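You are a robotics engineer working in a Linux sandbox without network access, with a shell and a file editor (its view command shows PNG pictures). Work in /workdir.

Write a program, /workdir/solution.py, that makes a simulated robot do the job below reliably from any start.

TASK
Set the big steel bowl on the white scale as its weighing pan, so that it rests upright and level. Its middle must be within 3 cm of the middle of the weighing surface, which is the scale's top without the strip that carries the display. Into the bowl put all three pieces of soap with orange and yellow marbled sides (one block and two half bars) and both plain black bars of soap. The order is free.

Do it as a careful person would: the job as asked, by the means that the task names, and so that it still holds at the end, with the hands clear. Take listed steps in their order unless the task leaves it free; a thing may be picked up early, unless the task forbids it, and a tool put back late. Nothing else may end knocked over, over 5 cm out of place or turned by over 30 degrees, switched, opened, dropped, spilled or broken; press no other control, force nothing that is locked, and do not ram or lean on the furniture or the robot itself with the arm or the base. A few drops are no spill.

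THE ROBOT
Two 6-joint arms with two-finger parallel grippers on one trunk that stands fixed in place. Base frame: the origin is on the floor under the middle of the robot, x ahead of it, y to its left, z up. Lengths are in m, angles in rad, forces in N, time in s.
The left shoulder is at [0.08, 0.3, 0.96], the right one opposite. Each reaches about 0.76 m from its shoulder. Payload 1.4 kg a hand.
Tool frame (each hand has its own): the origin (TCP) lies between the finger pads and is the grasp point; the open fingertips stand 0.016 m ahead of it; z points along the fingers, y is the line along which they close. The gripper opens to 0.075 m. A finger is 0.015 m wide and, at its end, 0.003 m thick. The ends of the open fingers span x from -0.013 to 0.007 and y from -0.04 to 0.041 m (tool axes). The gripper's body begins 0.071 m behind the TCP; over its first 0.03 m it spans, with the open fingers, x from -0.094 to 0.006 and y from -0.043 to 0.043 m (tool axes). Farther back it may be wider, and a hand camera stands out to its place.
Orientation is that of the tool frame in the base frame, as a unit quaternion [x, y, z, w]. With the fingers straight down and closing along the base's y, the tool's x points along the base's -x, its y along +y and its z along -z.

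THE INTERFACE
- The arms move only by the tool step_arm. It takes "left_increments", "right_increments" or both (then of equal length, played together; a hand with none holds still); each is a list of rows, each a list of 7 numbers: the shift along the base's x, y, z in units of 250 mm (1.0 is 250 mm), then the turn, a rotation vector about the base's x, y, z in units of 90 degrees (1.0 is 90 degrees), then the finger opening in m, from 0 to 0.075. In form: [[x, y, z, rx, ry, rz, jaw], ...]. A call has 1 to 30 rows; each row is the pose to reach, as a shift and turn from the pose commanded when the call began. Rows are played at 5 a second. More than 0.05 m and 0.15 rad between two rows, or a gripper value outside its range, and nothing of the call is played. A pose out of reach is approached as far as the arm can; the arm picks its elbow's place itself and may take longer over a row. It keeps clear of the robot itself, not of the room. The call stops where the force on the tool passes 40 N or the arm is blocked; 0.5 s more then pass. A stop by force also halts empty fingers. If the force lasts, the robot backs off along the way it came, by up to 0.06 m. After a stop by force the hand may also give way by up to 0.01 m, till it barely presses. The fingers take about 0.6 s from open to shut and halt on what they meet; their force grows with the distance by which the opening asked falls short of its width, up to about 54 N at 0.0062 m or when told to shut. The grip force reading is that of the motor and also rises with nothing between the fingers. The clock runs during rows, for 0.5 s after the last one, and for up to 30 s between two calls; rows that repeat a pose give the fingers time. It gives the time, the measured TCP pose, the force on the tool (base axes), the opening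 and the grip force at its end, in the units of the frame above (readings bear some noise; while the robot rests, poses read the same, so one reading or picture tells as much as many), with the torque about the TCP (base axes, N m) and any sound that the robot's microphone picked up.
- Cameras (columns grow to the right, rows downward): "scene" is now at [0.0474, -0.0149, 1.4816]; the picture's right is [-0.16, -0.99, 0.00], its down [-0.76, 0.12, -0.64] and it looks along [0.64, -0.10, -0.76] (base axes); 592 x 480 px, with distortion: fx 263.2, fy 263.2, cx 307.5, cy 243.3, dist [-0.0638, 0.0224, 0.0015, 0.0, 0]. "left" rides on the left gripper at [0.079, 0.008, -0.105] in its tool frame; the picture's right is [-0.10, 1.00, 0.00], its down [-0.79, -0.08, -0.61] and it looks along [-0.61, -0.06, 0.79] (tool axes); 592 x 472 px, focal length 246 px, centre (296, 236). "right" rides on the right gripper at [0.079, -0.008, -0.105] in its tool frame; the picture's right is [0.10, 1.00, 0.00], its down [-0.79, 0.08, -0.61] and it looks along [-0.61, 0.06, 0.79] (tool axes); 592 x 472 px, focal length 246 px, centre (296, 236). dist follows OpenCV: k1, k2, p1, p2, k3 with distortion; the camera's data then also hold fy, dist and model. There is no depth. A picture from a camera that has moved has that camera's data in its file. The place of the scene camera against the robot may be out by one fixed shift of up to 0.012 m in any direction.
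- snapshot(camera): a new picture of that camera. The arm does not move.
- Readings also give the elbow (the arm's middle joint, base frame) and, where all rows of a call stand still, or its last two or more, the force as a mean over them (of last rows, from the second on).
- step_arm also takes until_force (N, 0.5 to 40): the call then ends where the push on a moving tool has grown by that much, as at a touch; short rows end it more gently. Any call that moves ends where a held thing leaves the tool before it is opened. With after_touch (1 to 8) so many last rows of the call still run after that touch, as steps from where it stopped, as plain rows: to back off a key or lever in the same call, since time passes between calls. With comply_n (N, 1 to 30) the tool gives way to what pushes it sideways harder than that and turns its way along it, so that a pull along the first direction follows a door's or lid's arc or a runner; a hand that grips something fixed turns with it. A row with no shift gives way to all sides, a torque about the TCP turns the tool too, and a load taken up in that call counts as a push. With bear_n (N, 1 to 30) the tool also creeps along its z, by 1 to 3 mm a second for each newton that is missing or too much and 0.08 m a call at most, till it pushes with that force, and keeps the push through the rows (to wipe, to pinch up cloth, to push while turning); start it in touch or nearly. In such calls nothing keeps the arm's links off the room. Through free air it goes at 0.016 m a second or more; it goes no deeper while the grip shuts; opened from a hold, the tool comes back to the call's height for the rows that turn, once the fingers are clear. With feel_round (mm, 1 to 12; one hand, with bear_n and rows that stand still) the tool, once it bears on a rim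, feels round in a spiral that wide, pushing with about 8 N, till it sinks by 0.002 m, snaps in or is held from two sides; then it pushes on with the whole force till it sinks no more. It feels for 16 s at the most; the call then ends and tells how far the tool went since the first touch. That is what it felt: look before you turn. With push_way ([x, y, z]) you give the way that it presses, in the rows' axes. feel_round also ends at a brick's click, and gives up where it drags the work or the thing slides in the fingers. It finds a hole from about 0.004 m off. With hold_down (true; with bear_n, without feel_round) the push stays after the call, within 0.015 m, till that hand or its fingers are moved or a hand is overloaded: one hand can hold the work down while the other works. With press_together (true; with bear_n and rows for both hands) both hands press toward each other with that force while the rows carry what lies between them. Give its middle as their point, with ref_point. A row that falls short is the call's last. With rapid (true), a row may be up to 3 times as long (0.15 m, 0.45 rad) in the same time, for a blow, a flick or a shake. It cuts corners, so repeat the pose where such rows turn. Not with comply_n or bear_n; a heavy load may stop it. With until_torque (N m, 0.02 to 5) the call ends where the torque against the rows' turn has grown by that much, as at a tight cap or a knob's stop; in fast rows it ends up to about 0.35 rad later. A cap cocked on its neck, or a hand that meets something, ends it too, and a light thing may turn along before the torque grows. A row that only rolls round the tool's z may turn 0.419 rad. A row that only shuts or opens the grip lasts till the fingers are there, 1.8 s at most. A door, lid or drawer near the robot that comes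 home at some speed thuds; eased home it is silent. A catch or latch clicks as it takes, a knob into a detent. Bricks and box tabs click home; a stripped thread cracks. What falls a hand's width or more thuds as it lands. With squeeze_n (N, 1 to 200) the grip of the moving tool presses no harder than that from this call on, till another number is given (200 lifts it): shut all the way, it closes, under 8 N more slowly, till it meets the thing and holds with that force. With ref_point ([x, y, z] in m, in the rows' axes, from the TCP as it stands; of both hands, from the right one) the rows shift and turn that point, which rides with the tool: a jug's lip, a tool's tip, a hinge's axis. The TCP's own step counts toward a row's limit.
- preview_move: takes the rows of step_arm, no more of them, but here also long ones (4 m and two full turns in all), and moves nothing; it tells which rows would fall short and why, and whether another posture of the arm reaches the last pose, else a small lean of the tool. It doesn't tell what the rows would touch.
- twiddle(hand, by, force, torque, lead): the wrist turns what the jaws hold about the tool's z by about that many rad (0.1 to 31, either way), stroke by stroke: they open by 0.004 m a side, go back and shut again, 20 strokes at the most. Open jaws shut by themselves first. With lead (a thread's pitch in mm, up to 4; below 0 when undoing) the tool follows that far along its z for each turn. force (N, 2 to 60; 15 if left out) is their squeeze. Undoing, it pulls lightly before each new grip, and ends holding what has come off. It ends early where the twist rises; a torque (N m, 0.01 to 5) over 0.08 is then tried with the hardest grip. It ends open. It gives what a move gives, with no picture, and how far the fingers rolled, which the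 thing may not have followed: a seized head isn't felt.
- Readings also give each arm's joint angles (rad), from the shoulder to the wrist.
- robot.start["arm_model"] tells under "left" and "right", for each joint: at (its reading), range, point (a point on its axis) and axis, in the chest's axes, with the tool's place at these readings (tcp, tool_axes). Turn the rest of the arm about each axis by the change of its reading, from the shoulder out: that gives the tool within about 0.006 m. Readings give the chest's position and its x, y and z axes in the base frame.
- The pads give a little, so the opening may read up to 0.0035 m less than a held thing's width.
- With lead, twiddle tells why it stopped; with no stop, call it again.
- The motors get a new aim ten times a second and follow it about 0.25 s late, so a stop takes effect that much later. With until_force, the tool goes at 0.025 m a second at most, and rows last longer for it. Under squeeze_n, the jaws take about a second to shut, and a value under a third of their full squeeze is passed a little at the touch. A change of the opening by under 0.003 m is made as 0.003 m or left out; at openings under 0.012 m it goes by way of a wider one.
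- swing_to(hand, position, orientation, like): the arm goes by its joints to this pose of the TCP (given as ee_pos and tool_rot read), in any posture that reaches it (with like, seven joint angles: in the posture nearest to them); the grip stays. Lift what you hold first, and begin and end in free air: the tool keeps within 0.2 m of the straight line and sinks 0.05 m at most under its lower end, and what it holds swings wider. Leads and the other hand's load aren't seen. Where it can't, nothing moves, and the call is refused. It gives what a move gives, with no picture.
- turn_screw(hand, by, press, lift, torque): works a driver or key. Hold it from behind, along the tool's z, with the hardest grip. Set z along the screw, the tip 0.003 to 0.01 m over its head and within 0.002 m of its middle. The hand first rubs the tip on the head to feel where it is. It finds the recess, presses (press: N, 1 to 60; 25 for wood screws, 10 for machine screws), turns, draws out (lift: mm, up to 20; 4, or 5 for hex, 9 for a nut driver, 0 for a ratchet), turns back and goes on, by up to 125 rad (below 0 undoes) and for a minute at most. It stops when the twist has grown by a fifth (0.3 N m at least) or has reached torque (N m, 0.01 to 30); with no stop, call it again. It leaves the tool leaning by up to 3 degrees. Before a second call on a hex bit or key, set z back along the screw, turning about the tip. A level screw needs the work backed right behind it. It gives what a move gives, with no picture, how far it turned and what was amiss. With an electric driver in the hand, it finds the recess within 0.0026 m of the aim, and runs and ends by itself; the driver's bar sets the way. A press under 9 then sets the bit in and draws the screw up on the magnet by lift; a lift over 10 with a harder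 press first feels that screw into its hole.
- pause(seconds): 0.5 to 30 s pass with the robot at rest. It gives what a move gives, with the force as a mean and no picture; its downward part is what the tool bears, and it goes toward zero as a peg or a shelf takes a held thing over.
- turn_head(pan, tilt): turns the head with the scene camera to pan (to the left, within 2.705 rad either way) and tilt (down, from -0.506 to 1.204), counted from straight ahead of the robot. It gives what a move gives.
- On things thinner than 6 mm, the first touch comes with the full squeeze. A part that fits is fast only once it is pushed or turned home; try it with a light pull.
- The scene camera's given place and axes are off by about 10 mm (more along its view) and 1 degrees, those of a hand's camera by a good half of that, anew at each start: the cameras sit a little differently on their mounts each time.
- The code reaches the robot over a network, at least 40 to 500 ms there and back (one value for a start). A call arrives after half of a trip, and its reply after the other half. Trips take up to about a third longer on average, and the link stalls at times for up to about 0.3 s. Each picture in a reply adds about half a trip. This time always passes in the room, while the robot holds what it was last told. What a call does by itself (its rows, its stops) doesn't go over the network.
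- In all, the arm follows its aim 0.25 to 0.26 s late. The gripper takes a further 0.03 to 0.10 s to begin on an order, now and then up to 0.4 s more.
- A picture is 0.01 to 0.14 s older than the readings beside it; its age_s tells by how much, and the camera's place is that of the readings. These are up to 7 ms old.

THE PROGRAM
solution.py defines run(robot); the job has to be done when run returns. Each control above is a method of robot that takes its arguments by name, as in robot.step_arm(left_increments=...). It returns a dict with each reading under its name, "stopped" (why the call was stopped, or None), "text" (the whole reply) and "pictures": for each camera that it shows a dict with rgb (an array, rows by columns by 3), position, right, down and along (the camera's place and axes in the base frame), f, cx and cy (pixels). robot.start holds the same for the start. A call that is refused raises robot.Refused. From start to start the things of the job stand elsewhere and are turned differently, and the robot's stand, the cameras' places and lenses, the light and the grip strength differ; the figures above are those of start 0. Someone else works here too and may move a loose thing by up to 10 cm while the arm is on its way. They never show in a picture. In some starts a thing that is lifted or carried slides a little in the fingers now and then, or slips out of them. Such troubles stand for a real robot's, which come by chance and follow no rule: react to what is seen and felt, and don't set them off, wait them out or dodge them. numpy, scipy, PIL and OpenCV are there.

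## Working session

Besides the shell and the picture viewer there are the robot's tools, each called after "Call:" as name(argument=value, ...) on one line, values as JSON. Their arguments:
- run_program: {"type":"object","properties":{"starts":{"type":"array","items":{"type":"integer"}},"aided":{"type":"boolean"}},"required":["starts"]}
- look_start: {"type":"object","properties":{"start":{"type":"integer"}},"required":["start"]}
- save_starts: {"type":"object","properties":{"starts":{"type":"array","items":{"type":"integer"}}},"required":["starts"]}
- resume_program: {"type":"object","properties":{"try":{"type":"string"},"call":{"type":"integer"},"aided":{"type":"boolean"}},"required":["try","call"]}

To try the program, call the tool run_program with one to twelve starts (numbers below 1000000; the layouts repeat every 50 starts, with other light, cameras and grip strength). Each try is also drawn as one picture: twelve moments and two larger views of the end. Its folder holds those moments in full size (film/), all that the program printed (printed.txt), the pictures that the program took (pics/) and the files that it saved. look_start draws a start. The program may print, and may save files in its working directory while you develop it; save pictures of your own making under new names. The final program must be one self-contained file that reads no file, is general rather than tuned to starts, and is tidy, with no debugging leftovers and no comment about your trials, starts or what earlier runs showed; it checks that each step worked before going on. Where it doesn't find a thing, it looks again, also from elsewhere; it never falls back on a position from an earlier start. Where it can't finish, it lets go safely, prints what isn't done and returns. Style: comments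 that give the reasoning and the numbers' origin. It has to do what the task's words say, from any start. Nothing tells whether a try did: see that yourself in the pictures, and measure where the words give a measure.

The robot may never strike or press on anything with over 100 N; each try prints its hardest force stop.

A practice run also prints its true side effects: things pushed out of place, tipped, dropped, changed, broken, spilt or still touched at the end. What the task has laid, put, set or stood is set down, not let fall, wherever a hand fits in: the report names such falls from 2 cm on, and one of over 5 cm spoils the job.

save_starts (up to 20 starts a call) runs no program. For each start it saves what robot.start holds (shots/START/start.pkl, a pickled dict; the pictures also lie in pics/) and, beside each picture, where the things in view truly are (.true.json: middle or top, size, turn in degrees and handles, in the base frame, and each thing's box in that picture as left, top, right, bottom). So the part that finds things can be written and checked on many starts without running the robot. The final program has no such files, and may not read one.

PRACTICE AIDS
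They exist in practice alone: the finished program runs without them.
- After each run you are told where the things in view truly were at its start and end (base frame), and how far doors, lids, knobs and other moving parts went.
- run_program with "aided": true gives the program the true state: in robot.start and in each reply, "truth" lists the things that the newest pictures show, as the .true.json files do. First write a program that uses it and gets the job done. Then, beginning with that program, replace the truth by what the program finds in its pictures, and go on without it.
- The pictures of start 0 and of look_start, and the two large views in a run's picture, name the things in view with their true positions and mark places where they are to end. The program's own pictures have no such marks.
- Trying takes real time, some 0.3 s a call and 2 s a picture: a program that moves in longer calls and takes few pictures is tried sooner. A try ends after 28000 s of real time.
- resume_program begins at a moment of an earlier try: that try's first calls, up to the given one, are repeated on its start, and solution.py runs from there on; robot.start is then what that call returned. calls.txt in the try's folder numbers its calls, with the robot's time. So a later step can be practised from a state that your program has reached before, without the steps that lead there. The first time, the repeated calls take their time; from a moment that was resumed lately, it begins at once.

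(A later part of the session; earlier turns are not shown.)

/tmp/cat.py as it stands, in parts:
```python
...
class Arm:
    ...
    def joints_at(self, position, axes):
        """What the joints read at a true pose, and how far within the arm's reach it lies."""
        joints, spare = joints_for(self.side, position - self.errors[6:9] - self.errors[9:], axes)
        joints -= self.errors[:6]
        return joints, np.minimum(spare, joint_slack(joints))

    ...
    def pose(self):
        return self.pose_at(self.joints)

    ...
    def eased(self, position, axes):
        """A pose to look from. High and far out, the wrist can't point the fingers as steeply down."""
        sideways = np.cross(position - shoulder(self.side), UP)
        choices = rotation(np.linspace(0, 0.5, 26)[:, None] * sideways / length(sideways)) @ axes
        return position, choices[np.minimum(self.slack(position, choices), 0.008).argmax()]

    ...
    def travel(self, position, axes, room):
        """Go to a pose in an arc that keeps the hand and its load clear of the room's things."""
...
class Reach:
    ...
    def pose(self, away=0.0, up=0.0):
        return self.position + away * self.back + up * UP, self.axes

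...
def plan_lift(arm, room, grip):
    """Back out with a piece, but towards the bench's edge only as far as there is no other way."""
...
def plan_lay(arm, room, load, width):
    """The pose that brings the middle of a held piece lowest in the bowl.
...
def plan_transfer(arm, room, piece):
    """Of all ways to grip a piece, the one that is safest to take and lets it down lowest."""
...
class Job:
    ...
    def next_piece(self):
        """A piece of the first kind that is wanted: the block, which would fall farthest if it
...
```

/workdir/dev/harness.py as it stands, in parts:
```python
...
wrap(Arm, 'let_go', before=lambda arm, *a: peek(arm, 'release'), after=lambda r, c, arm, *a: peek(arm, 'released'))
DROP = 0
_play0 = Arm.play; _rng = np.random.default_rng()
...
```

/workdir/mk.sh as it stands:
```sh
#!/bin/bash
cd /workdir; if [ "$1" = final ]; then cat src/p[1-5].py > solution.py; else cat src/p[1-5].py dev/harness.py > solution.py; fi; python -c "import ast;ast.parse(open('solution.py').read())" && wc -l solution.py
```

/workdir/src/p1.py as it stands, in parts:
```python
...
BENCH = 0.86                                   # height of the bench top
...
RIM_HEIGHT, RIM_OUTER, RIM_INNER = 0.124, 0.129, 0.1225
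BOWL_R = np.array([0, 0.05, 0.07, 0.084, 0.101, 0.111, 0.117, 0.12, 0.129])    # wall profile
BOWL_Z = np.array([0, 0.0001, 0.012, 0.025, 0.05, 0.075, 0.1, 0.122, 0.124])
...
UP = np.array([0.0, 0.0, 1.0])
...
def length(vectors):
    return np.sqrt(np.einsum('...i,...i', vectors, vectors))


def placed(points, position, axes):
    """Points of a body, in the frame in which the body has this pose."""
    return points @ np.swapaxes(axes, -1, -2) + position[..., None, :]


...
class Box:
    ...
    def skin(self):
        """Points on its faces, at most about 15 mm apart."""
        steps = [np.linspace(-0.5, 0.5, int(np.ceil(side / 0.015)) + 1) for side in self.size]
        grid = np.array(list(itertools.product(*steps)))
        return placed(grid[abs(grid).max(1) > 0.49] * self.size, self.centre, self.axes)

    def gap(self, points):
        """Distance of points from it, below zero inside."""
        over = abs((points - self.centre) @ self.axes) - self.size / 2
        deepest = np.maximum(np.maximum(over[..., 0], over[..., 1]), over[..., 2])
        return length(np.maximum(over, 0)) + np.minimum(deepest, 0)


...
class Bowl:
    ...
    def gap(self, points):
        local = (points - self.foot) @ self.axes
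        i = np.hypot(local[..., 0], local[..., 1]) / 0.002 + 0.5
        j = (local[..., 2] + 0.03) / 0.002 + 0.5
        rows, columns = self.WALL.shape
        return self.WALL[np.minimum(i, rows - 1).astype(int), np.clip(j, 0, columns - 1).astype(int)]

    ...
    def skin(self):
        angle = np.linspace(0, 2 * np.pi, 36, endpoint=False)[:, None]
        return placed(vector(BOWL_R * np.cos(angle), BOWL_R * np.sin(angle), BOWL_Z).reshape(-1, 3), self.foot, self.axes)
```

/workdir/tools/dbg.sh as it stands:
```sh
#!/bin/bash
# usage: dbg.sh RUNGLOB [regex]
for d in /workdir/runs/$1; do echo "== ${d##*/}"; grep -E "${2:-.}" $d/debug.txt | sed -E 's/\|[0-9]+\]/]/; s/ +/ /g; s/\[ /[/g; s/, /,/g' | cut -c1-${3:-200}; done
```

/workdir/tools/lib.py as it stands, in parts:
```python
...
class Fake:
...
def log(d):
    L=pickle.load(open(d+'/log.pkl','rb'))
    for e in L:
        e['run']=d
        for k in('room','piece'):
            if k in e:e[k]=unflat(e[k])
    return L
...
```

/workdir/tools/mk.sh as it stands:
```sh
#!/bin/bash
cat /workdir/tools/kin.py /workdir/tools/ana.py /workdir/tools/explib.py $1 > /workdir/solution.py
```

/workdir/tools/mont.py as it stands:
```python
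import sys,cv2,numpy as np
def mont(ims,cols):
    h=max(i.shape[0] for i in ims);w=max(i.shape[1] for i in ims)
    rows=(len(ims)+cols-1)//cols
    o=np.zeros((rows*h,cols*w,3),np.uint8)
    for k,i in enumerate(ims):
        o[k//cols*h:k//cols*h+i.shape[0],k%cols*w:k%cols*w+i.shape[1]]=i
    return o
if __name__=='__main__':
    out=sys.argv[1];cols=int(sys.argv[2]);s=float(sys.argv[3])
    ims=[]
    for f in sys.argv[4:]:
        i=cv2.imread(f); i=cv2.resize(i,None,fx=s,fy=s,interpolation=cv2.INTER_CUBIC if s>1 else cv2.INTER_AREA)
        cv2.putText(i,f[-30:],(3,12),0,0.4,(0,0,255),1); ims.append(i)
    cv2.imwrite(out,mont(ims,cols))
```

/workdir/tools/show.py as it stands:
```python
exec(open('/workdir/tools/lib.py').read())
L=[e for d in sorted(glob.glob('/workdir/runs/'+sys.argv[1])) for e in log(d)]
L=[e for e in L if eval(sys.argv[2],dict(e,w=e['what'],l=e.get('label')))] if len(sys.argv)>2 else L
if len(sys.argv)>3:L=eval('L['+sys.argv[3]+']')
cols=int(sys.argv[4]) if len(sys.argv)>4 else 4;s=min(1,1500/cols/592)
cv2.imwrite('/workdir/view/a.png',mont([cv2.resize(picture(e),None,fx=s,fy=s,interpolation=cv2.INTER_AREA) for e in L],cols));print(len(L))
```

View /workdir/runs/021_start25/film.png

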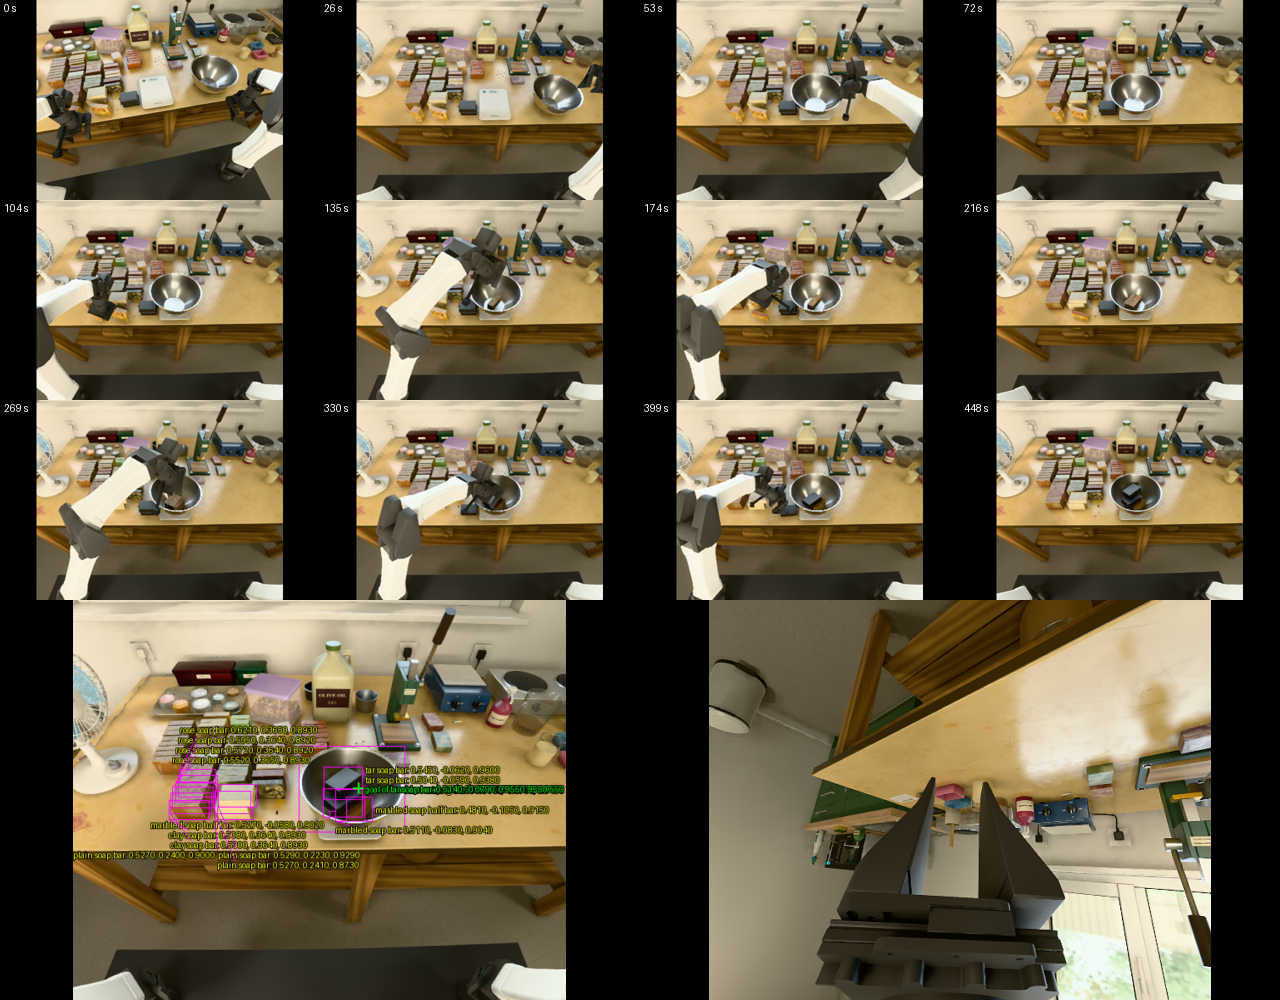

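```bash
cd /workdir; tools/dbg.sh '021_start26' '^\[1(6[6-9]|7|8[0-9])' 260; python tools/show.py '021_start26' "168<call<187" : 3
```

```text
== 021_start26
[17] took 14
[166] !! stopped in row 15 (left hand): the held thing left the tool; the commanded pose is now the measured one ['stopped in row 15 (left hand): the held thing left the tool; the commanded pose is now the measured one']
[166] SETBACK the load slipped out of the fingers ['transfer','lay','travel','_dropplay','play'] [[542,162,1056],[251,-500,1105]]
[170] SURVEY pile 2 bowl [-10 6 0] lack[-21,140,874]97/27 lack[-21,140,900]97/27 half[-40,206,871]4/22
[170] truth steb[602,-25,940](-93,0) marh[614,17,912](-169,31) marh[544,165,906](-12,90) marb[599,-31,901](-83,90) tarr[590,117,900](-90,0) tarr[586,111,873](-90,0)
[170] GRIP marbled half bar rel [-30 -3 10] p[526 182 881] head -11 tilt 49 bank 0 w 37 65 at [-40 206 871] 4 0.0 back [-0.376 0.068 0.924] cost 0.093
[173] piece 0.40[-12 -16 -7]-15 0.93[1 0 2]0/59 0.91[-25 7 -4]-8/60 err [-19 5 8] [-0.7 -3.6 1. ]
[173] GRIP marbled half bar rel [3 -1 28] p[529 171 929] head -11 tilt 46 bank -0 w 37 65 at [-71 194 901] 169 59.7 back [-0.763 0.15 0.629] cost 0.069
[175] piece 0.96[0 0 1]-1/61 err [-19 5 7] [-0.7 -3.8 1. ]
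[177] piece 0.96[1 2 1]-1/63 err [-20 4 7] [-0.6 -3.8 1. ]
[179] piece 0.95[-1 1 2]3/61 err [-21 3 8] [-0.5 -4.2 1. ]
[184] took 38
[185] peek took ('mar',[544,165,906],-12.0,90)
[185] lift [-11 8 42] from edge 28
[187] LAY p[-35 1 92] head -53 tilt 47 bank 18 mid [-31 12 65] back [-0.306 0.213 0.928] cost 0.081
6
```

View /workdir/view/a.png

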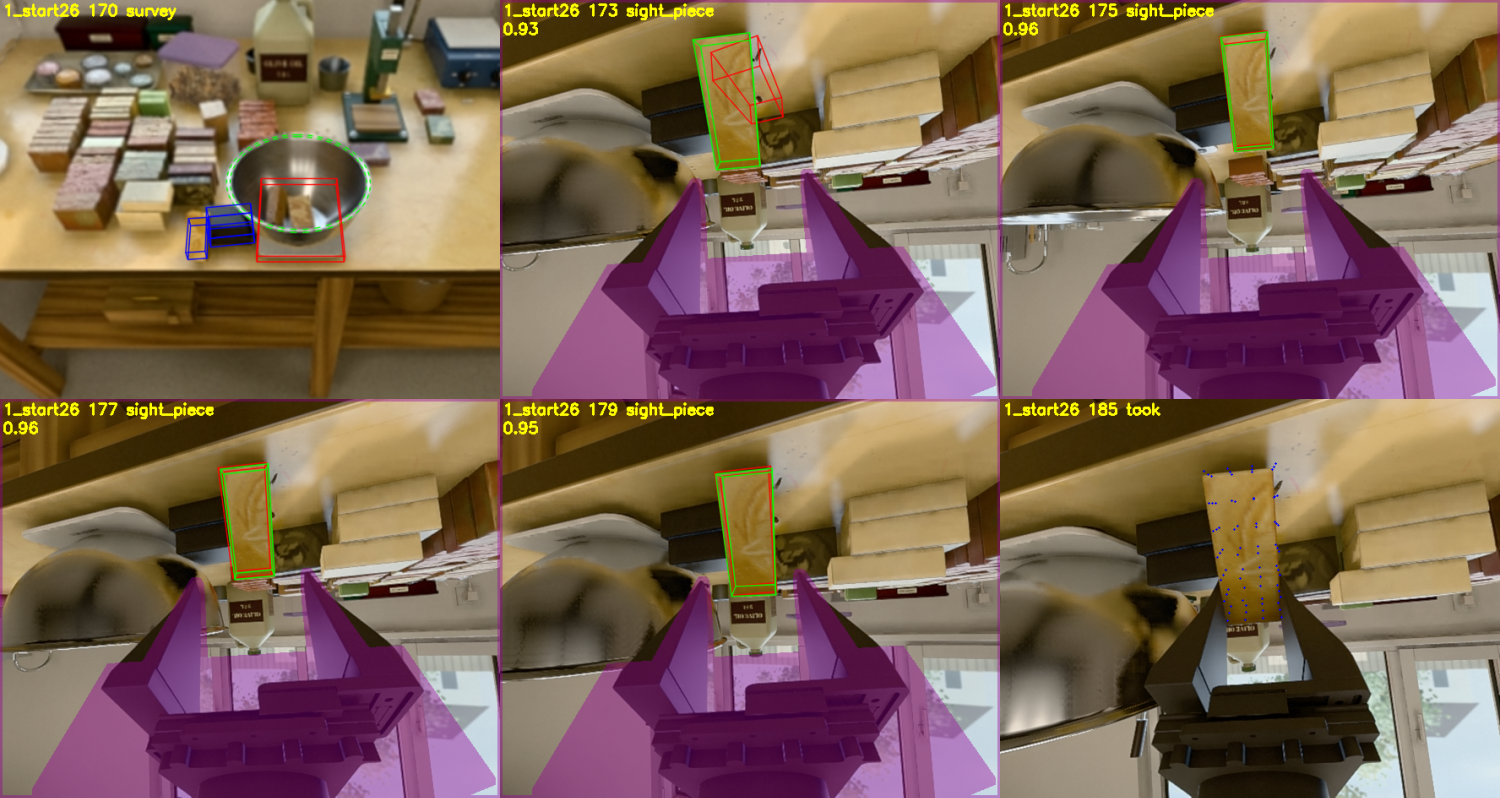

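```bash
cd /workdir; sed -i 's/^DROP = 0$/DROP = 0.5/' dev/harness.py; ./mk.sh
```

```text
1668 solution.py
```

Call:
run_program(starts=[31,32,33,35], aided=true)

```text
start 31: the program ran to its end; ended at 985 s after 385 calls; force stops 0; side effects: honey soap on the floor; picture: runs/022_start31/film.png
truly, at the start (base frame, m): steel mixing bowl middle [0.514, -0.378, 0.922], turned -86.0 degrees; kitchen scale pan top [0.512, -0.13, 0.878], turned 90.0 degrees; marbled soap half bar middle [0.446, 0.16, 0.916], turned -90.0 degrees; marbled soap half bar middle [0.445, 0.159, 0.879], turned -90.0 degrees; marbled soap bar middle [0.431, 0.261, 0.904], turned -147.0 degrees; tar soap bar middle [0.49, 0.017, 0.9], turned -90.0 degrees; tar soap bar middle [0.486, 0.011, 0.873], turned -90.0 degrees; clay soap bar middle [0.508, 0.314, 0.893], turned -90.0 degrees; plain soap bar middle [0.527, 0.191, 0.873], turned -90.0 degrees; plain soap bar middle [0.527, 0.19, 0.9], turned -90.0 degrees; clay soap bar middle [0.53, 0.314, 0.893], turned -90.0 degrees; plain soap bar middle [0.529, 0.173, 0.929], turned -90.0 degrees; rose soap bar middle [0.552, 0.315, 0.893], turned -90.0 degrees; rose soap bar middle [0.572, 0.314, 0.892], turned -90.0 degrees; sage soap bar middle [0.595, 0.21, 0.893], turned -90.0 degrees; rose soap bar middle [0.595, 0.314, 0.892], turned -90.0 degrees
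truly, at the end (base frame, m): steel mixing bowl middle [0.515, -0.124, 0.94], turned -79.0 degrees; marbled soap half bar middle [0.513, -0.114, 0.9], turned 156.0 degrees; marbled soap half bar middle [0.5, -0.141, 0.901], turned 159.0 degrees; marbled soap bar middle [0.292, 0.371, 0.016], turned -108.0 degrees; tar soap bar middle [0.502, -0.123, 0.933], turned -39.0 degrees; tar soap bar middle [0.505, -0.115, 0.96], turned -22.0 degrees; clay soap bar middle [0.493, 0.312, 0.893], turned -80.0 degrees; clay soap bar middle [0.516, 0.31, 0.893], turned -80.0 degrees; rose soap bar middle [0.556, 0.314, 0.893], turned -91.0 degrees; rose soap bar middle [0.576, 0.314, 0.892], turned -91.0 degrees; rose soap bar middle [0.598, 0.314, 0.892], turned -91.0 degrees
truly, parts that move: press lever turns from 0 (shut) to 90 (open) degrees: -0 at the start, -0 to -0 on the way, -0 at the end; press ram slides from 0 (shut) to 38 (open) mm: -0 at the start, -0 to -0 on the way, -0 at the end; kitchen scale tare button slides from 0 (shut) to 2 (open) mm: -0 at the start, -0 to -0 on the way, -0 at the end
Looking again, because the bowl is not where it was seen.
Looking again, because the load slipped out of the fingers.
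Looking again, because other soap was taken for the marbled block.
Looking again, because something is in the hand's way.
Looking again, because other soap was taken for the marbled block.
Looking again, because other soap was taken for the marbled block.
Looking again, because other soap was taken for the marbled block.
Looking again, because other soap was taken for the marbled block.
Looking again, because other soap was taken for the marbled block.
Looking again, because other soap was taken for the marbled block.
Looking again, because other soap was taken for the marbled block.
Not done: 1 of the marbled block pieces not known to be in the bowl.

start 32: the program ran to its end; ended at 667 s after 378 calls; force stops 0; side effects: none; picture: runs/022_start32/film.png
truly, at the start (base frame, m): steel mixing bowl middle [0.59, -0.321, 0.922], turned 89.0 degrees; kitchen scale pan top [0.562, -0.08, 0.878], turned 90.0 degrees; marbled soap half bar middle [0.496, 0.21, 0.916], turned -90.0 degrees; marbled soap half bar middle [0.495, 0.209, 0.879], turned -90.0 degrees; marbled soap bar middle [0.489, 0.304, 0.904], turned -17.0 degrees; tar soap bar middle [0.54, 0.067, 0.9], turned -90.0 degrees; tar soap bar middle [0.536, 0.061, 0.873], turned -90.0 degrees; clay soap bar middle [0.558, 0.364, 0.893], turned -90.0 degrees; plain soap bar middle [0.577, 0.241, 0.873], turned -90.0 degrees; plain soap bar middle [0.577, 0.24, 0.9], turned -90.0 degrees; clay soap bar middle [0.58, 0.364, 0.893], turned -90.0 degrees; plain soap bar middle [0.579, 0.223, 0.929], turned -90.0 degrees; rose soap bar middle [0.602, 0.365, 0.893], turned -90.0 degrees; rose soap bar middle [0.622, 0.364, 0.892], turned -90.0 degrees; sage soap bar middle [0.645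, 0.26, 0.893], turned -90.0 degrees; rose soap bar middle [0.645, 0.364, 0.892], turned -90.0 degrees
truly, at the end (base frame, m): steel mixing bowl middle [0.561, -0.073, 0.94], turned 107.0 degrees; marbled soap half bar middle [0.579, -0.037, 0.911], turned -175.0 degrees; marbled soap half bar middle [0.544, -0.075, 0.928], turned 141.0 degrees; marbled soap bar middle [0.56, -0.08, 0.898], turned 91.0 degrees; tar soap bar middle [0.557, -0.056, 0.953], turned -27.0 degrees; tar soap bar middle [0.565, -0.038, 0.975], turned -34.0 degrees; clay soap bar middle [0.558, 0.364, 0.893], turned -90.0 degrees; clay soap bar middle [0.58, 0.364, 0.893], turned -90.0 degrees; rose soap bar middle [0.602, 0.365, 0.893], turned -90.0 degrees
truly, parts that move: press lever turns from 0 (shut) to 90 (open) degrees: -0 at the start, -0 to -0 on the way, -0 at the end; press ram slides from 0 (shut) to 38 (open) mm: -0 at the start, -0 to -0 on the way, -0 at the end; kitchen scale tare button slides from 0 (shut) to 2 (open) mm: -0 at the start, -0 to -0 on the way, -0 at the end
Looking again, because the bowl is not where it was seen.
Looking again, because the load slipped out of the fingers.
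Looking again, because the load slipped out of the fingers.
Looking again, because the fingers shut to 39 mm instead of 22 mm.
The bowl stands on the scale with all five pieces of soap in it.

start 33: the program ran to its end; ended at 584 s after 320 calls; force stops 0; side effects: ivory soap tipped; ivory soap was pushed out of place; picture: runs/022_start33/film.png
truly, at the start (base frame, m): steel mixing bowl middle [0.579, -0.359, 0.922], turned -10.0 degrees; kitchen scale pan top [0.562, -0.08, 0.878], turned 90.0 degrees; marbled soap half bar middle [0.496, 0.21, 0.916], turned -90.0 degrees; marbled soap half bar middle [0.495, 0.209, 0.879], turned -90.0 degrees; marbled soap bar middle [0.481, 0.366, 0.904], turned 114.0 degrees; tar soap bar middle [0.54, 0.067, 0.9], turned -90.0 degrees; tar soap bar middle [0.536, 0.061, 0.873], turned -90.0 degrees; clay soap bar middle [0.558, 0.364, 0.893], turned -90.0 degrees; plain soap bar middle [0.577, 0.241, 0.873], turned -90.0 degrees; plain soap bar middle [0.577, 0.24, 0.9], turned -90.0 degrees; clay soap bar middle [0.58, 0.364, 0.893], turned -90.0 degrees; plain soap bar middle [0.579, 0.223, 0.929], turned -90.0 degrees; rose soap bar middle [0.602, 0.365, 0.893], turned -90.0 degrees; rose soap bar middle [0.622, 0.364, 0.892], turned -90.0 degrees; sage soap bar middle [0.645, 0.26, 0.893], turned -90.0 degrees; rose soap bar middle [0.645, 0.364, 0.892], turned -90.0 degrees
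truly, at the end (base frame, m): steel mixing bowl middle [0.563, -0.079, 0.94], turned -9.0 degrees; marbled soap half bar middle [0.598, -0.053, 0.914], turned 163.0 degrees; marbled soap half bar middle [0.54, -0.102, 0.909], turned 166.0 degrees; marbled soap bar middle [0.563, -0.076, 0.901], turned -122.0 degrees; tar soap bar middle [0.571, -0.072, 0.947], turned -36.0 degrees; tar soap bar middle [0.551, -0.128, 0.939], turned -15.0 degrees; clay soap bar middle [0.558, 0.364, 0.893], turned -90.0 degrees; clay soap bar middle [0.58, 0.364, 0.893], turned -90.0 degrees; rose soap bar middle [0.602, 0.365, 0.893], turned -90.0 degrees; rose soap bar middle [0.622, 0.364, 0.892], turned -90.0 degrees
truly, parts that move: press lever turns from 0 (shut) to 90 (open) degrees: -0 at the start, -0 to -0 on the way, -0 at the end; press ram slides from 0 (shut) to 38 (open) mm: -0 at the start, -0 to -0 on the way, -0 at the end; kitchen scale tare button slides from 0 (shut) to 2 (open) mm: -0 at the start, -0 to -0 on the way, -0 at the end
Looking again, because the load slipped out of the fingers.
The bowl stands on the scale with all five pieces of soap in it.

start 35: the program ran to its end; ended at 405 s after 279 calls; force stops 0; side effects: marbled soap half bar was let fall 2 cm into its place; picture: runs/022_start35/film.png
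truly, at the start (base frame, m): steel mixing bowl middle [0.614, -0.387, 0.922], turned 92.0 degrees; kitchen scale pan top [0.612, -0.08, 0.878], turned 90.0 degrees; marbled soap half bar middle [0.546, 0.21, 0.916], turned -90.0 degrees; marbled soap half bar middle [0.545, 0.209, 0.879], turned -90.0 degrees; marbled soap bar middle [0.538, 0.328, 0.904], turned 95.0 degrees; tar soap bar middle [0.59, 0.067, 0.9], turned -90.0 degrees; tar soap bar middle [0.586, 0.061, 0.873], turned -90.0 degrees; clay soap bar middle [0.608, 0.364, 0.893], turned -90.0 degrees; plain soap bar middle [0.627, 0.241, 0.873], turned -90.0 degrees; plain soap bar middle [0.627, 0.24, 0.9], turned -90.0 degrees; clay soap bar middle [0.63, 0.364, 0.893], turned -90.0 degrees; plain soap bar middle [0.629, 0.223, 0.929], turned -90.0 degrees; rose soap bar middle [0.652, 0.365, 0.893], turned -90.0 degrees; rose soap bar middle [0.672, 0.364, 0.892], turned -90.0 degrees; sage soap bar middle [0.695, 0.26, 0.893], turned -90.0 degrees; rose soap bar middle [0.695, 0.364, 0.892], turned -90.0 degrees
truly, at the end (base frame, m): steel mixing bowl middle [0.596, -0.076, 0.94], turned 105.0 degrees; marbled soap half bar middle [0.582, -0.108, 0.907], turned 166.0 degrees; marbled soap half bar middle [0.62, -0.043, 0.914], turned 171.0 degrees; marbled soap bar middle [0.598, -0.07, 0.901], turned -120.0 degrees; tar soap bar middle [0.593, -0.08, 0.937], turned -38.0 degrees; tar soap bar middle [0.584, -0.057, 0.961], turned -32.0 degrees; clay soap bar middle [0.608, 0.364, 0.893], turned -90.0 degrees
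truly, parts that move: press lever turns from 0 (shut) to 90 (open) degrees: -0 at the start, -0 to -0 on the way, -0 at the end; press ram slides from 0 (shut) to 38 (open) mm: -0 at the start, -0 to -0 on the way, -0 at the end; kitchen scale tare button slides from 0 (shut) to 2 (open) mm: -0 at the start, -0 to -0 on the way, -0 at the end
The bowl stands on the scale with all five pieces of soap in it.
```

```bash
cd /workdir; tools/dbg.sh '022_start31' 'DROP|SETBACK|SURVEY|GRIP|piece|truth|took|lift' 210 | head -60; tools/dbg.sh '022_start3[23]' 'DROP|SETBACK' 210
```

```text
== 022_start31
[4] SURVEY pan [504 -122 878] yaw -0.1 front -114 pile 0 bowl [4 -250 -18] lack[-20,144,874]90/27 lack[-20,144,900]90/27 half[-66,290,879]73/37 half[-66,290,916]73/37 ed b[-78,394,904]151/88
[4] truth steb[514,-378,922](-86,0) kit [512,-130,878](90,None) marh[446,160,916](-90,0) marh[445,159,879](-90,0) marb[431,261,904](-147,0) tarr[490,17,900](-90,0) tarr[486,11,873](-90,0)
[12] SETBACK the bowl is not where it was seen ['set_bowl','sight_bowl','accept'] [[249,498,1097],[485,-502,1036]]
[16] SURVEY pile 0 bowl [99 -257 -18] lack[-20,144,874]90/27 lack[-20,144,900]90/27 half[-66,290,879]72/37 half[-66,290,916]72/37 ed b[-78,394,904]151/88
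[16] truth steb[610,-386,922](-87,0) kit [512,-130,878](90,None) marh[446,160,916](-90,0) marh[445,159,879](-90,0) marb[431,261,904](-147,0) tarr[490,17,900](-90,0) tarr[486,11,873](-90,0)
[29] took 16
[30] peek took ('ste',[612,-381,923],-87.0,0)
[71] SURVEY pile 0 bowl [2 8 0] lack[-20,144,874]91/27 lack[-20,144,900]91/27 half[-66,290,879]73/37 half[-66,290,916]73/37 ed b[-78,394,904]151/88
[71] truth steb[513,-122,940](-77,0) kit [512,-130,878](90,None) marh[446,160,916](-90,0) marh[445,159,879](-90,0) marb[431,261,904](-147,0) tarr[490,17,900](-90,0) tarr[486,11,873](-90,0)
[71] GRIP marbled block rel [0 0 31] p[426 272 935] head -119 tilt 11 bank 0 w 42 70 at [-78 394 904] 151 0.0 back [-0.073 -0.133 0.989] cost 0.039
[75] piece 0.80[1 -10 -3]-3 0.67[-2 -11 3]-3 err [-1 6 -1] [1.8 2.5 -5.3]
[77] piece 0.84[-1 -1 -1]1 err [-1 6 0] [2. 2.4 -5.4]
[79] piece 0.81[1 2 3]-1 err [-2 5 -2] [2.2 2.7 -5.6]
[82] took 44
[83] peek took ('mar',[431,261,905],-148.0,0)
[83] lift [19 -8 65] from edge 55
[85] DROP at [-77 388 990]
[87] SETBACK the load slipped out of the fingers ['transfer','lay','travel','_dropplay','play'] [[427,267,1026],[250,-499,1104]]
[96] SURVEY pile 0 bowl [2 8 0] lack[-18,146,874]90/27 lack[-18,146,900]90/27 half[-63,288,879]71/37 half[-63,288,916]71/37 ed b[-17,458,906]40/42L
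[96] truth steb[513,-122,940](-77,0) kit [512,-130,878](90,None) marh[446,160,916](-90,0) marh[445,159,879](-90,0) marb[292,371,16](-108,90) tarr[490,17,900](-90,0) tarr[486,11,873](-90,0)
[96] GRIP marbled block rel [-10 -8 22] p[477 327 928] head 41 tilt 10 bank -0 w 35 63 at [-17 458 906] 40 44.7 back [0.264 0.23 0.937] cost 0.053
[99] piece 0.57[14 -14 -13]-5/62 0.85[1 1 -4]3/28 0.85[1 1 -3]3/28 err [-8 5 -4] [1.9 2.7 -5.4]
[99] GRIP marbled block rel [-9 24 17] p[497 347 899] head -75 tilt 48 bank 28 w 42 70 at [2 445 882] 91 28.0 back [-0.502 0.178 0.846] cost 0.064
[101] piece 0.45[3 0 10]6/28 err [0 3 -3] [2.7 -0.8 -3.7]
[101] SETBACK other soap was taken for the marbled block ['transfer','pick','sight_piece'] [[467,357,978],[250,-499,1104]]
[111] SURVEY pile 0 bowl [2 8 0] lack[-21,144,874]90/27 lack[-21,144,900]90/27 half[-66,289,879]73/37 half[-66,289,916]73/37 ed b[-19,461,906]37/42L
[111] truth steb[513,-122,940](-77,0) kit [512,-130,878](90,None) marh[446,160,916](-90,0) marh[445,159,879](-90,0) tarr[490,17,900](-90,0) tarr[486,11,873](-90,0)
[111] GRIP marbled block rel [-10 -8 23] p[475 332 928] head 38 tilt 10 bank -0 w 35 63 at [-19 461 906] 37 44.7 back [0.275 0.214 0.937] cost 0.051
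[114] piece 0.58[30 7 -8]-25/43 0.84[0 -1 1]2/28 0.84[-2 0 1]4/28 err [-8 5 -3] [1.8 2.4 -5.5]
[114] GRIP marbled block rel [-9 25 17] p[497 346 903] head 60 tilt 29 bank -29 w 42 70 at [2 443 886] 90 28.9 back [-0.48 0.125 0.868] cost 0.072
[116] piece 0.85[1 3 7]-1/28 err [-9 -1 -9] [3.1 1.5 -4.6]
[119] piece 0.81[-8 -5 11]-1/28 err [-7 2 -11] [3.3 1.6 -4.3]
[123] piece 0.80[-2 -1 6]0/28 err [-7 3 -12] [3.6 1.1 -4. ]
[129] SETBACK something is in the hand's way ['transfer','pick','approach'] [[502,349,911],[250,-499,1104]]
[133] SURVEY pile 0 bowl [2 8 0] lack[-20,144,874]90/27 lack[-20,144,900]90/27 half[-65,290,879]73/37 half[-65,290,916]73/37 ed b[-32,453,903]31/35L
[133] truth steb[513,-122,940](-77,0) kit [512,-130,878](90,None) marh[446,160,916](-90,0) marh[445,159,879](-90,0) marb[292,371,16](-108,90) tarr[490,17,900](-90,0) tarr[486,11,873](-90,0)
[133] GRIP marbled half bar rel [-7 -24 5] p[431 143 920] head 66 tilt 40 bank -7 w 22 50 at [-65 290 916] 73 0.0 back [-0.27 -0.33 0.905] cost 0.056
[136] piece 0.81[3 -9 -1]-1 0.81[1 1 -1]0 0.68[0 -3 1]-3/38 err [-6 0 0] [4. 2.6 -4.1]
[136] GRIP marbled half bar rel [-8 -24 4] p[433 133 920] head 65 tilt 39 bank -6 w 22 50 at [-63 280 916] 72 0.0 back [-0.26 -0.328 0.908] cost 0.054
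[138] piece 0.79[0 1 -2]0 err [-6 0 0] [4.1 2.5 -4.5]
[140] piece 0.78[1 3 -1]0 err [-6 0 0] [4. 2.6 -4.3]
[143] piece 0.74[5 4 -1]-2 err [-8 -2 0] [3.9 2.6 -4.4]
[150] took 22
[151] peek took ('mar',[449,158,917],-98.0,7)
[151] lift [4 -19 60] from edge 55
[186] SURVEY pile 1 bowl [2 8 0] lack[-20,144,874]90/27 lack[-20,144,900]90/27 half[-63,290,878]71/37 ed b[-32,453,903]31/35L
[186] GRIP marbled half bar rel [-8 -24 5] p[432 144 883] head 69 tilt 38 bank -9 w 22 50 at [-63 290 878] 71 0.0 back [-0.165 -0.002 0.986] cost 0.065
[189] piece 0.89[4 -6 -3]-1 0.48[11 -6 4]-3 err [-8 10 -1] [3.7 2.7 -4.6]
[192] piece 0.87[-2 -4 2]0 err [-7 12 -1] [3.8 2.7 -4.4]
[194] piece 0.76[1 5 -1]0 err [-7 10 -2] [3.8 2.7 -4.2]
[197] took 21
[198] peek took ('mar',[448,158,881],-92.0,9)
[198] lift [6 0 65] from edge 55
[230] SURVEY pile 2 bowl [2 7 0] lack[-20,144,874]90/27 lack[-20,144,900]90/27 ed b[-32,453,903]31/35L
[230] GRIP black bar rel [0 25 7] p[483 47 908] head -77 tilt 47 bank 0 w 58 75 at [-20 144 900] 90 0.0 back [-0.099 0.414 0.905] cost 0.085
[234] piece 0.84[2 4 -3]-1 err [0 1 -6] [2.5 -2.8 -3.2]
[237] piece 0.77[1 0 -1]0 err [-2 0 -5] [2.3 -2.9 -3.3]
[240] piece 0.68[-2 -4 1]-1 err [0 2 -7] [2.3 -2.8 -3.3]
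[243] took 60
== 022_start32
[11] SETBACK the bowl is not where it was seen ['set_bowl','sight_bowl','accept'] [[250,497,1097],[566,-458,1026]]
[143] DROP at [-71 287 972]
[145] SETBACK the load slipped out of the fingers ['transfer','pick','lift','move','_dropplay','play'] [[483,180,975],[252,-500,1107]]
[211] DROP at [-61 277 928]
[213] SETBACK the load slipped out of the fingers ['transfer','pick','lift','move','_dropplay','play'] [[493,170,935],[252,-500,1107]]
[232] SETBACK the fingers shut to 39 mm instead of 22 mm ['transfer','pick','take'] [[505,169,888],[252,-500,1107]]
== 022_start33
[210] SETBACK the load slipped out of the fingers ['transfer','lay','travel','_dropplay','play'] [[504,187,1094],[253,-500,1107]]
```

```bash
cd /workdir; python tools/show.py '022_start31' "70<call<135" : 4; tools/dbg.sh '022_start33' '^\[(19|2[0-6])[0-9]' 230
```

```text
14
== 022_start33
[191] peek released ('mar',[-28,-25,34],167.0,16)
[192] move miss [-6 7 5] lead [-2 0 7] slack 20
[196] SURVEY pile 3 bowl [4 3 0] lack[-22,144,874]93/27 lack[-22,144,900]93/27
[196] GRIP black bar rel [-1 25 12] p[522 89 912] head -77 tilt 43 bank 0 w 58 75 at [-22 144 900] 93 0.0 back [-0.075 0.336 0.939] cost 0.078
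[199] piece 0.93[-1 7 3]-3 err [-18 -3 3] [-2.2 -0.1 1.4]
[201] piece 0.87[3 1 1]-2 err [-20 -3 2] [-2. -0.1 1.3]
[203] piece 0.85[0 -1 -1]1 err [-20 -3 3] [-1.9 -0.2 1.4]
[206] took 60
[207] peek took ('tar',[543,70,900],-81.0,0)
[207] lift [-3 20 62] from edge 90
[209] move miss [0 -1 6] lead [2 -1 10] slack 18
[209] LAY p[-34 31 74] head -37 tilt 43 bank 0 mid [-17 14 61] back [-0.288 0.214 0.933] cost 0.062
[210] !! stopped in row 9 (left hand): the held thing left the tool; the commanded pose is now the measured one ['stopped in row 9 (left hand): the held thing left the tool; the commanded pose is now the measured one']
[210] SETBACK the load slipped out of the fingers ['transfer','lay','travel','_dropplay','play'] [[504,187,1094],[253,-500,1107]]
[214] SURVEY pile 3 bowl [5 3 0] lack[-24,131,874]89/27 lack[-24,222,904]109/88
[214] truth steb[565,-78,940](-11,0) marh[600,-54,914](161,27) marh[538,-103,911](168,14) marb[565,-76,901](-124,90) tarr[534,140,905](-154,87) tarr[536,61,873](-90,0)
[214] GRIP black bar rel [-5 14 30] p[516 155 934] head 103 tilt 18 bank -1 w 27 55 at [-24 222 904] 109 0.0 back [-0.063 0.129 0.99 ] cost 0.075
[217] piece 0.73[-2 -2 -4]6 0.89[-3 3 24]6/73 0.74[0 1 -4]1 err [-13 3 4] [-1.9 -1.3 2.2]
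[219] piece 0.92[0 0 -2]0 err [-13 4 4] [-1.9 -1.3 2.3]
[224] piece 0.80[0 1 -3]-1 err [-13 3 4] [-1.5 -1.4 2.3]
[233] move miss [-1 5 -3] lead [-8 19 -22] slack 0
[234] took 27
[235] peek took ('tar',[534,139,906],-37.0,91)
[235] lift [-4 7 65] from edge 84
[238] LAY p[-27 20 97] head -38 tilt 59 bank 0 mid [-5 4 77] back [-0.391 0.308 0.868] cost 0.080
[242] bowl 0.43[0 3 0]0 err [-21 -4 4] [-2.9 -0.1 0.6]
[259] feel 12 lags 2 2 3 1 2 1 1 2 4 6 9 11 14 side [11 -7 7] above plan -7 range 15
[260] peek release ('tar',[3,-3,78],-38.0,89) believed [7 -2 78] bowl ([565,-78,940],-11.0,0)
[262] peek released ('tar',[2,-1,69],-38.0,90)
[267] SURVEY pile 4 bowl [4 3 0] lack[-23,141,874]91/27
[267] GRIP black bar rel [-1 25 8] p[521 85 882] head -78 tilt 42 bank 0 w 58 75 at [-23 141 874] 91 0.0 back [-0.05 0.199 0.979] cost 0.133
```

View /workdir/view/a.png

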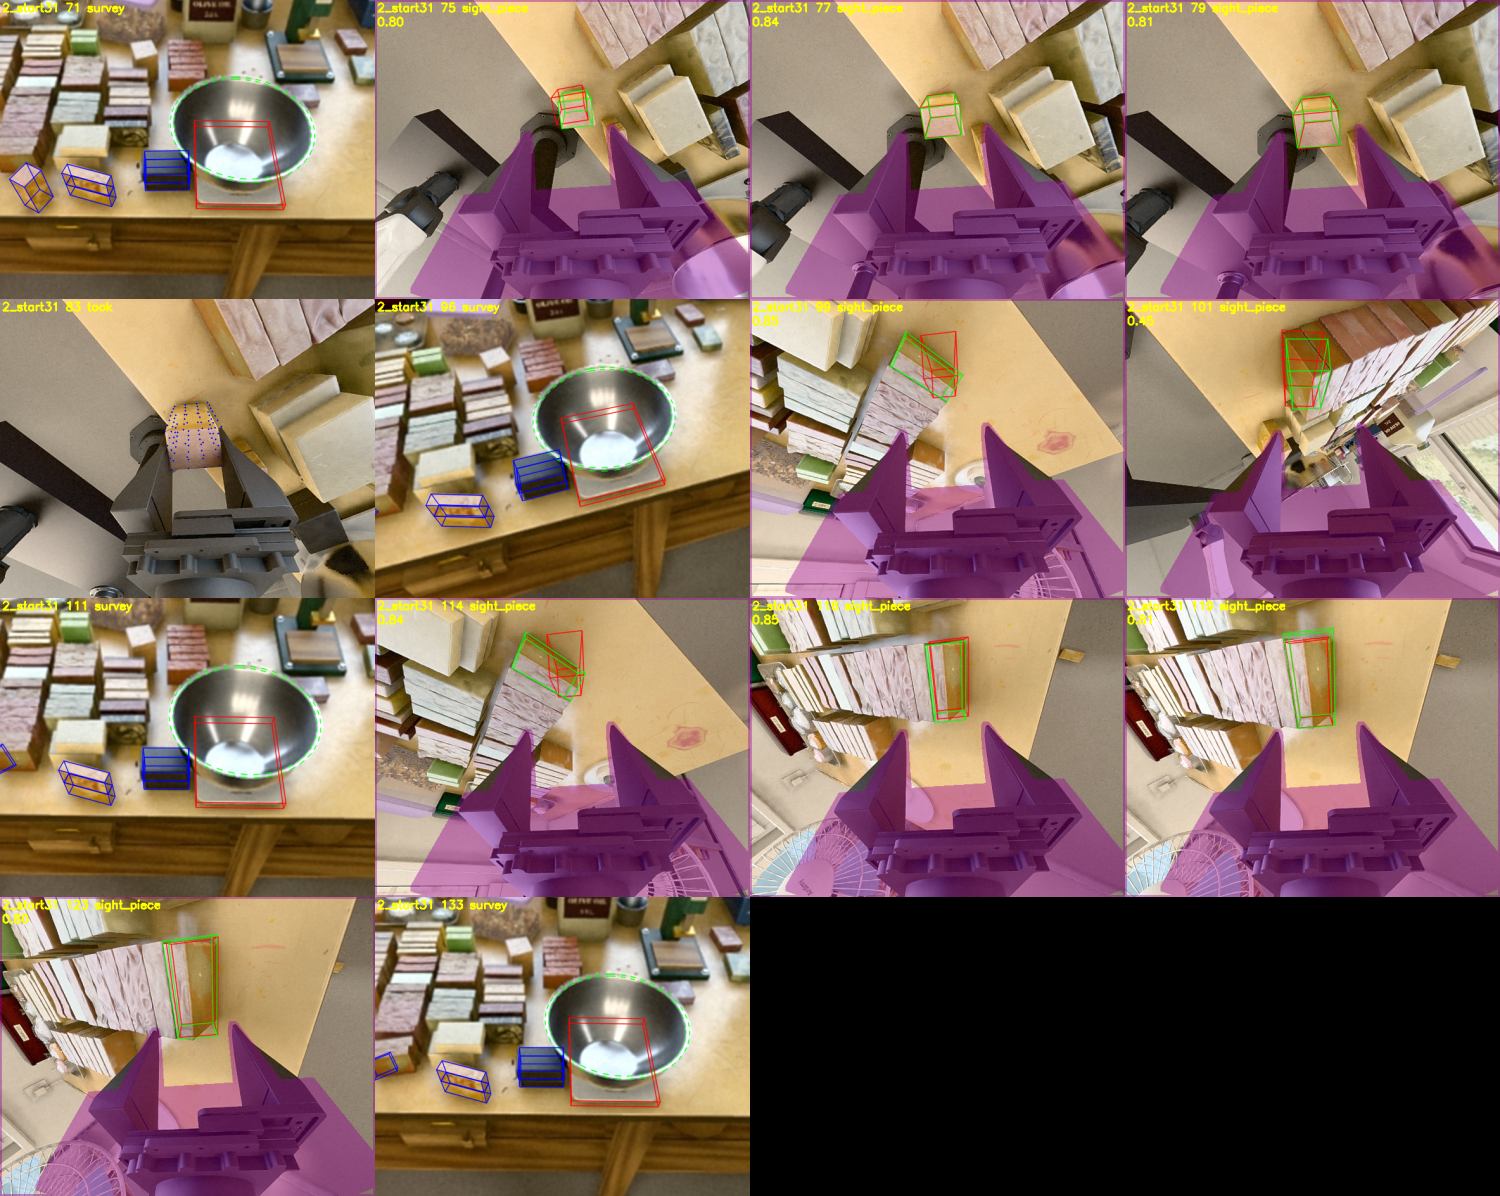

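```bash
cd /workdir; cat > /tmp/b1.py <<'EOF'
exec(open('/workdir/tools/lib.py').read())
import matplotlib; matplotlib.use('Agg'); import matplotlib.pyplot as plt
runs=sys.argv[1].split(',')
fig,ax=plt.subplots(2,len(runs),figsize=(7*len(runs),7),squeeze=False)
for c,run in enumerate(runs):
    L=log('/workdir/runs/'+run)
    S=[e for e in L if e['what']=='survey' and 'label' not in e and length(e['room'].bowl.foot-e['room'].pan)<.03 and e['room'].pieces]
    job=Job(Fake(0));arm=job.left
    for e in S:
        room=job.room=e['room'];piece=job.next_piece();arm.load=np.zeros((0,3))
        g=plan_transfer(arm,room,piece);room.pieces.remove(piece)
        arm.load=(piece.skin()-g.position)@g.axes;arm.width=arm.held_width=g.width;arm.opening=0
        P=[g.pose(),plan_lift(arm,room,g)];arm.joints=arm.joints_at(*P[-1])[0]
        lay=plan_lay(arm,room,arm.load,g.width);lowest=placed(arm.load,*lay.pose())[:,2].min()
        above=arm.eased(*lay.pose((room.bowl.foot[2]+RIM_HEIGHT+0.02-lowest)/lay.back[2]))
        arm.play=lambda poses,*a,**k:P.extend(poses)
        t=time.time();arm.travel(*above,room);t=time.time()-t
        X=np.array([placed(arm.load,*p) for p in P])-room.pan*(1,1,0)-UP*BENCH
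        m=X.mean(1);l,=ax[0,c].plot(-m[:,1],m[:,0],'.-',label=piece.kind);ax[1,c].plot(-m[:,1],X[:,:,2].min(1),'.-',c=l.get_color())
        gaps=[room.gap(placed(arm.load,*p)).min() for p in P[2:]]
        print(run,piece.kind,'t %.1f len %.0f'%(t,1000*length(np.diff(m,axis=0)).sum()),'mingap %.0f'%(1000*min(gaps)))
    a=np.linspace(0,7,99);b=room.bowl.foot-room.pan
    ax[0,c].plot(-b[1]+.129*np.cos(a),b[0]+.129*np.sin(a),'k');ax[0,c].plot([-.5,.1],[-.114]*2,'k');ax[0,c].plot([-.5,-.17],[-.016]*2,'k');ax[1,c].plot(-BOWL_R-b[1],BOWL_Z+.018,'k')
    for r in(0,1):ax[r,c].set_aspect('equal');ax[r,c].set_xlim(-.5,.1);ax[r,c].grid()
    ax[0,c].set_ylim(-.16,.08);ax[1,c].set_ylim(0,.26);ax[0,c].legend(fontsize=7)
plt.tight_layout();plt.savefig('/workdir/view/a.png',dpi=72)
EOF
python /tmp/b1.py 021_start28,022_start35,021_start30
```

```text
Traceback (most recent call last):
  File "/tmp/b1.py", line 2, in <module>
    import matplotlib; matplotlib.use('Agg'); import matplotlib.pyplot as plt
    ^^^^^^^^^^^^^^^^^
ModuleNotFoundError: No module named 'matplotlib'
```

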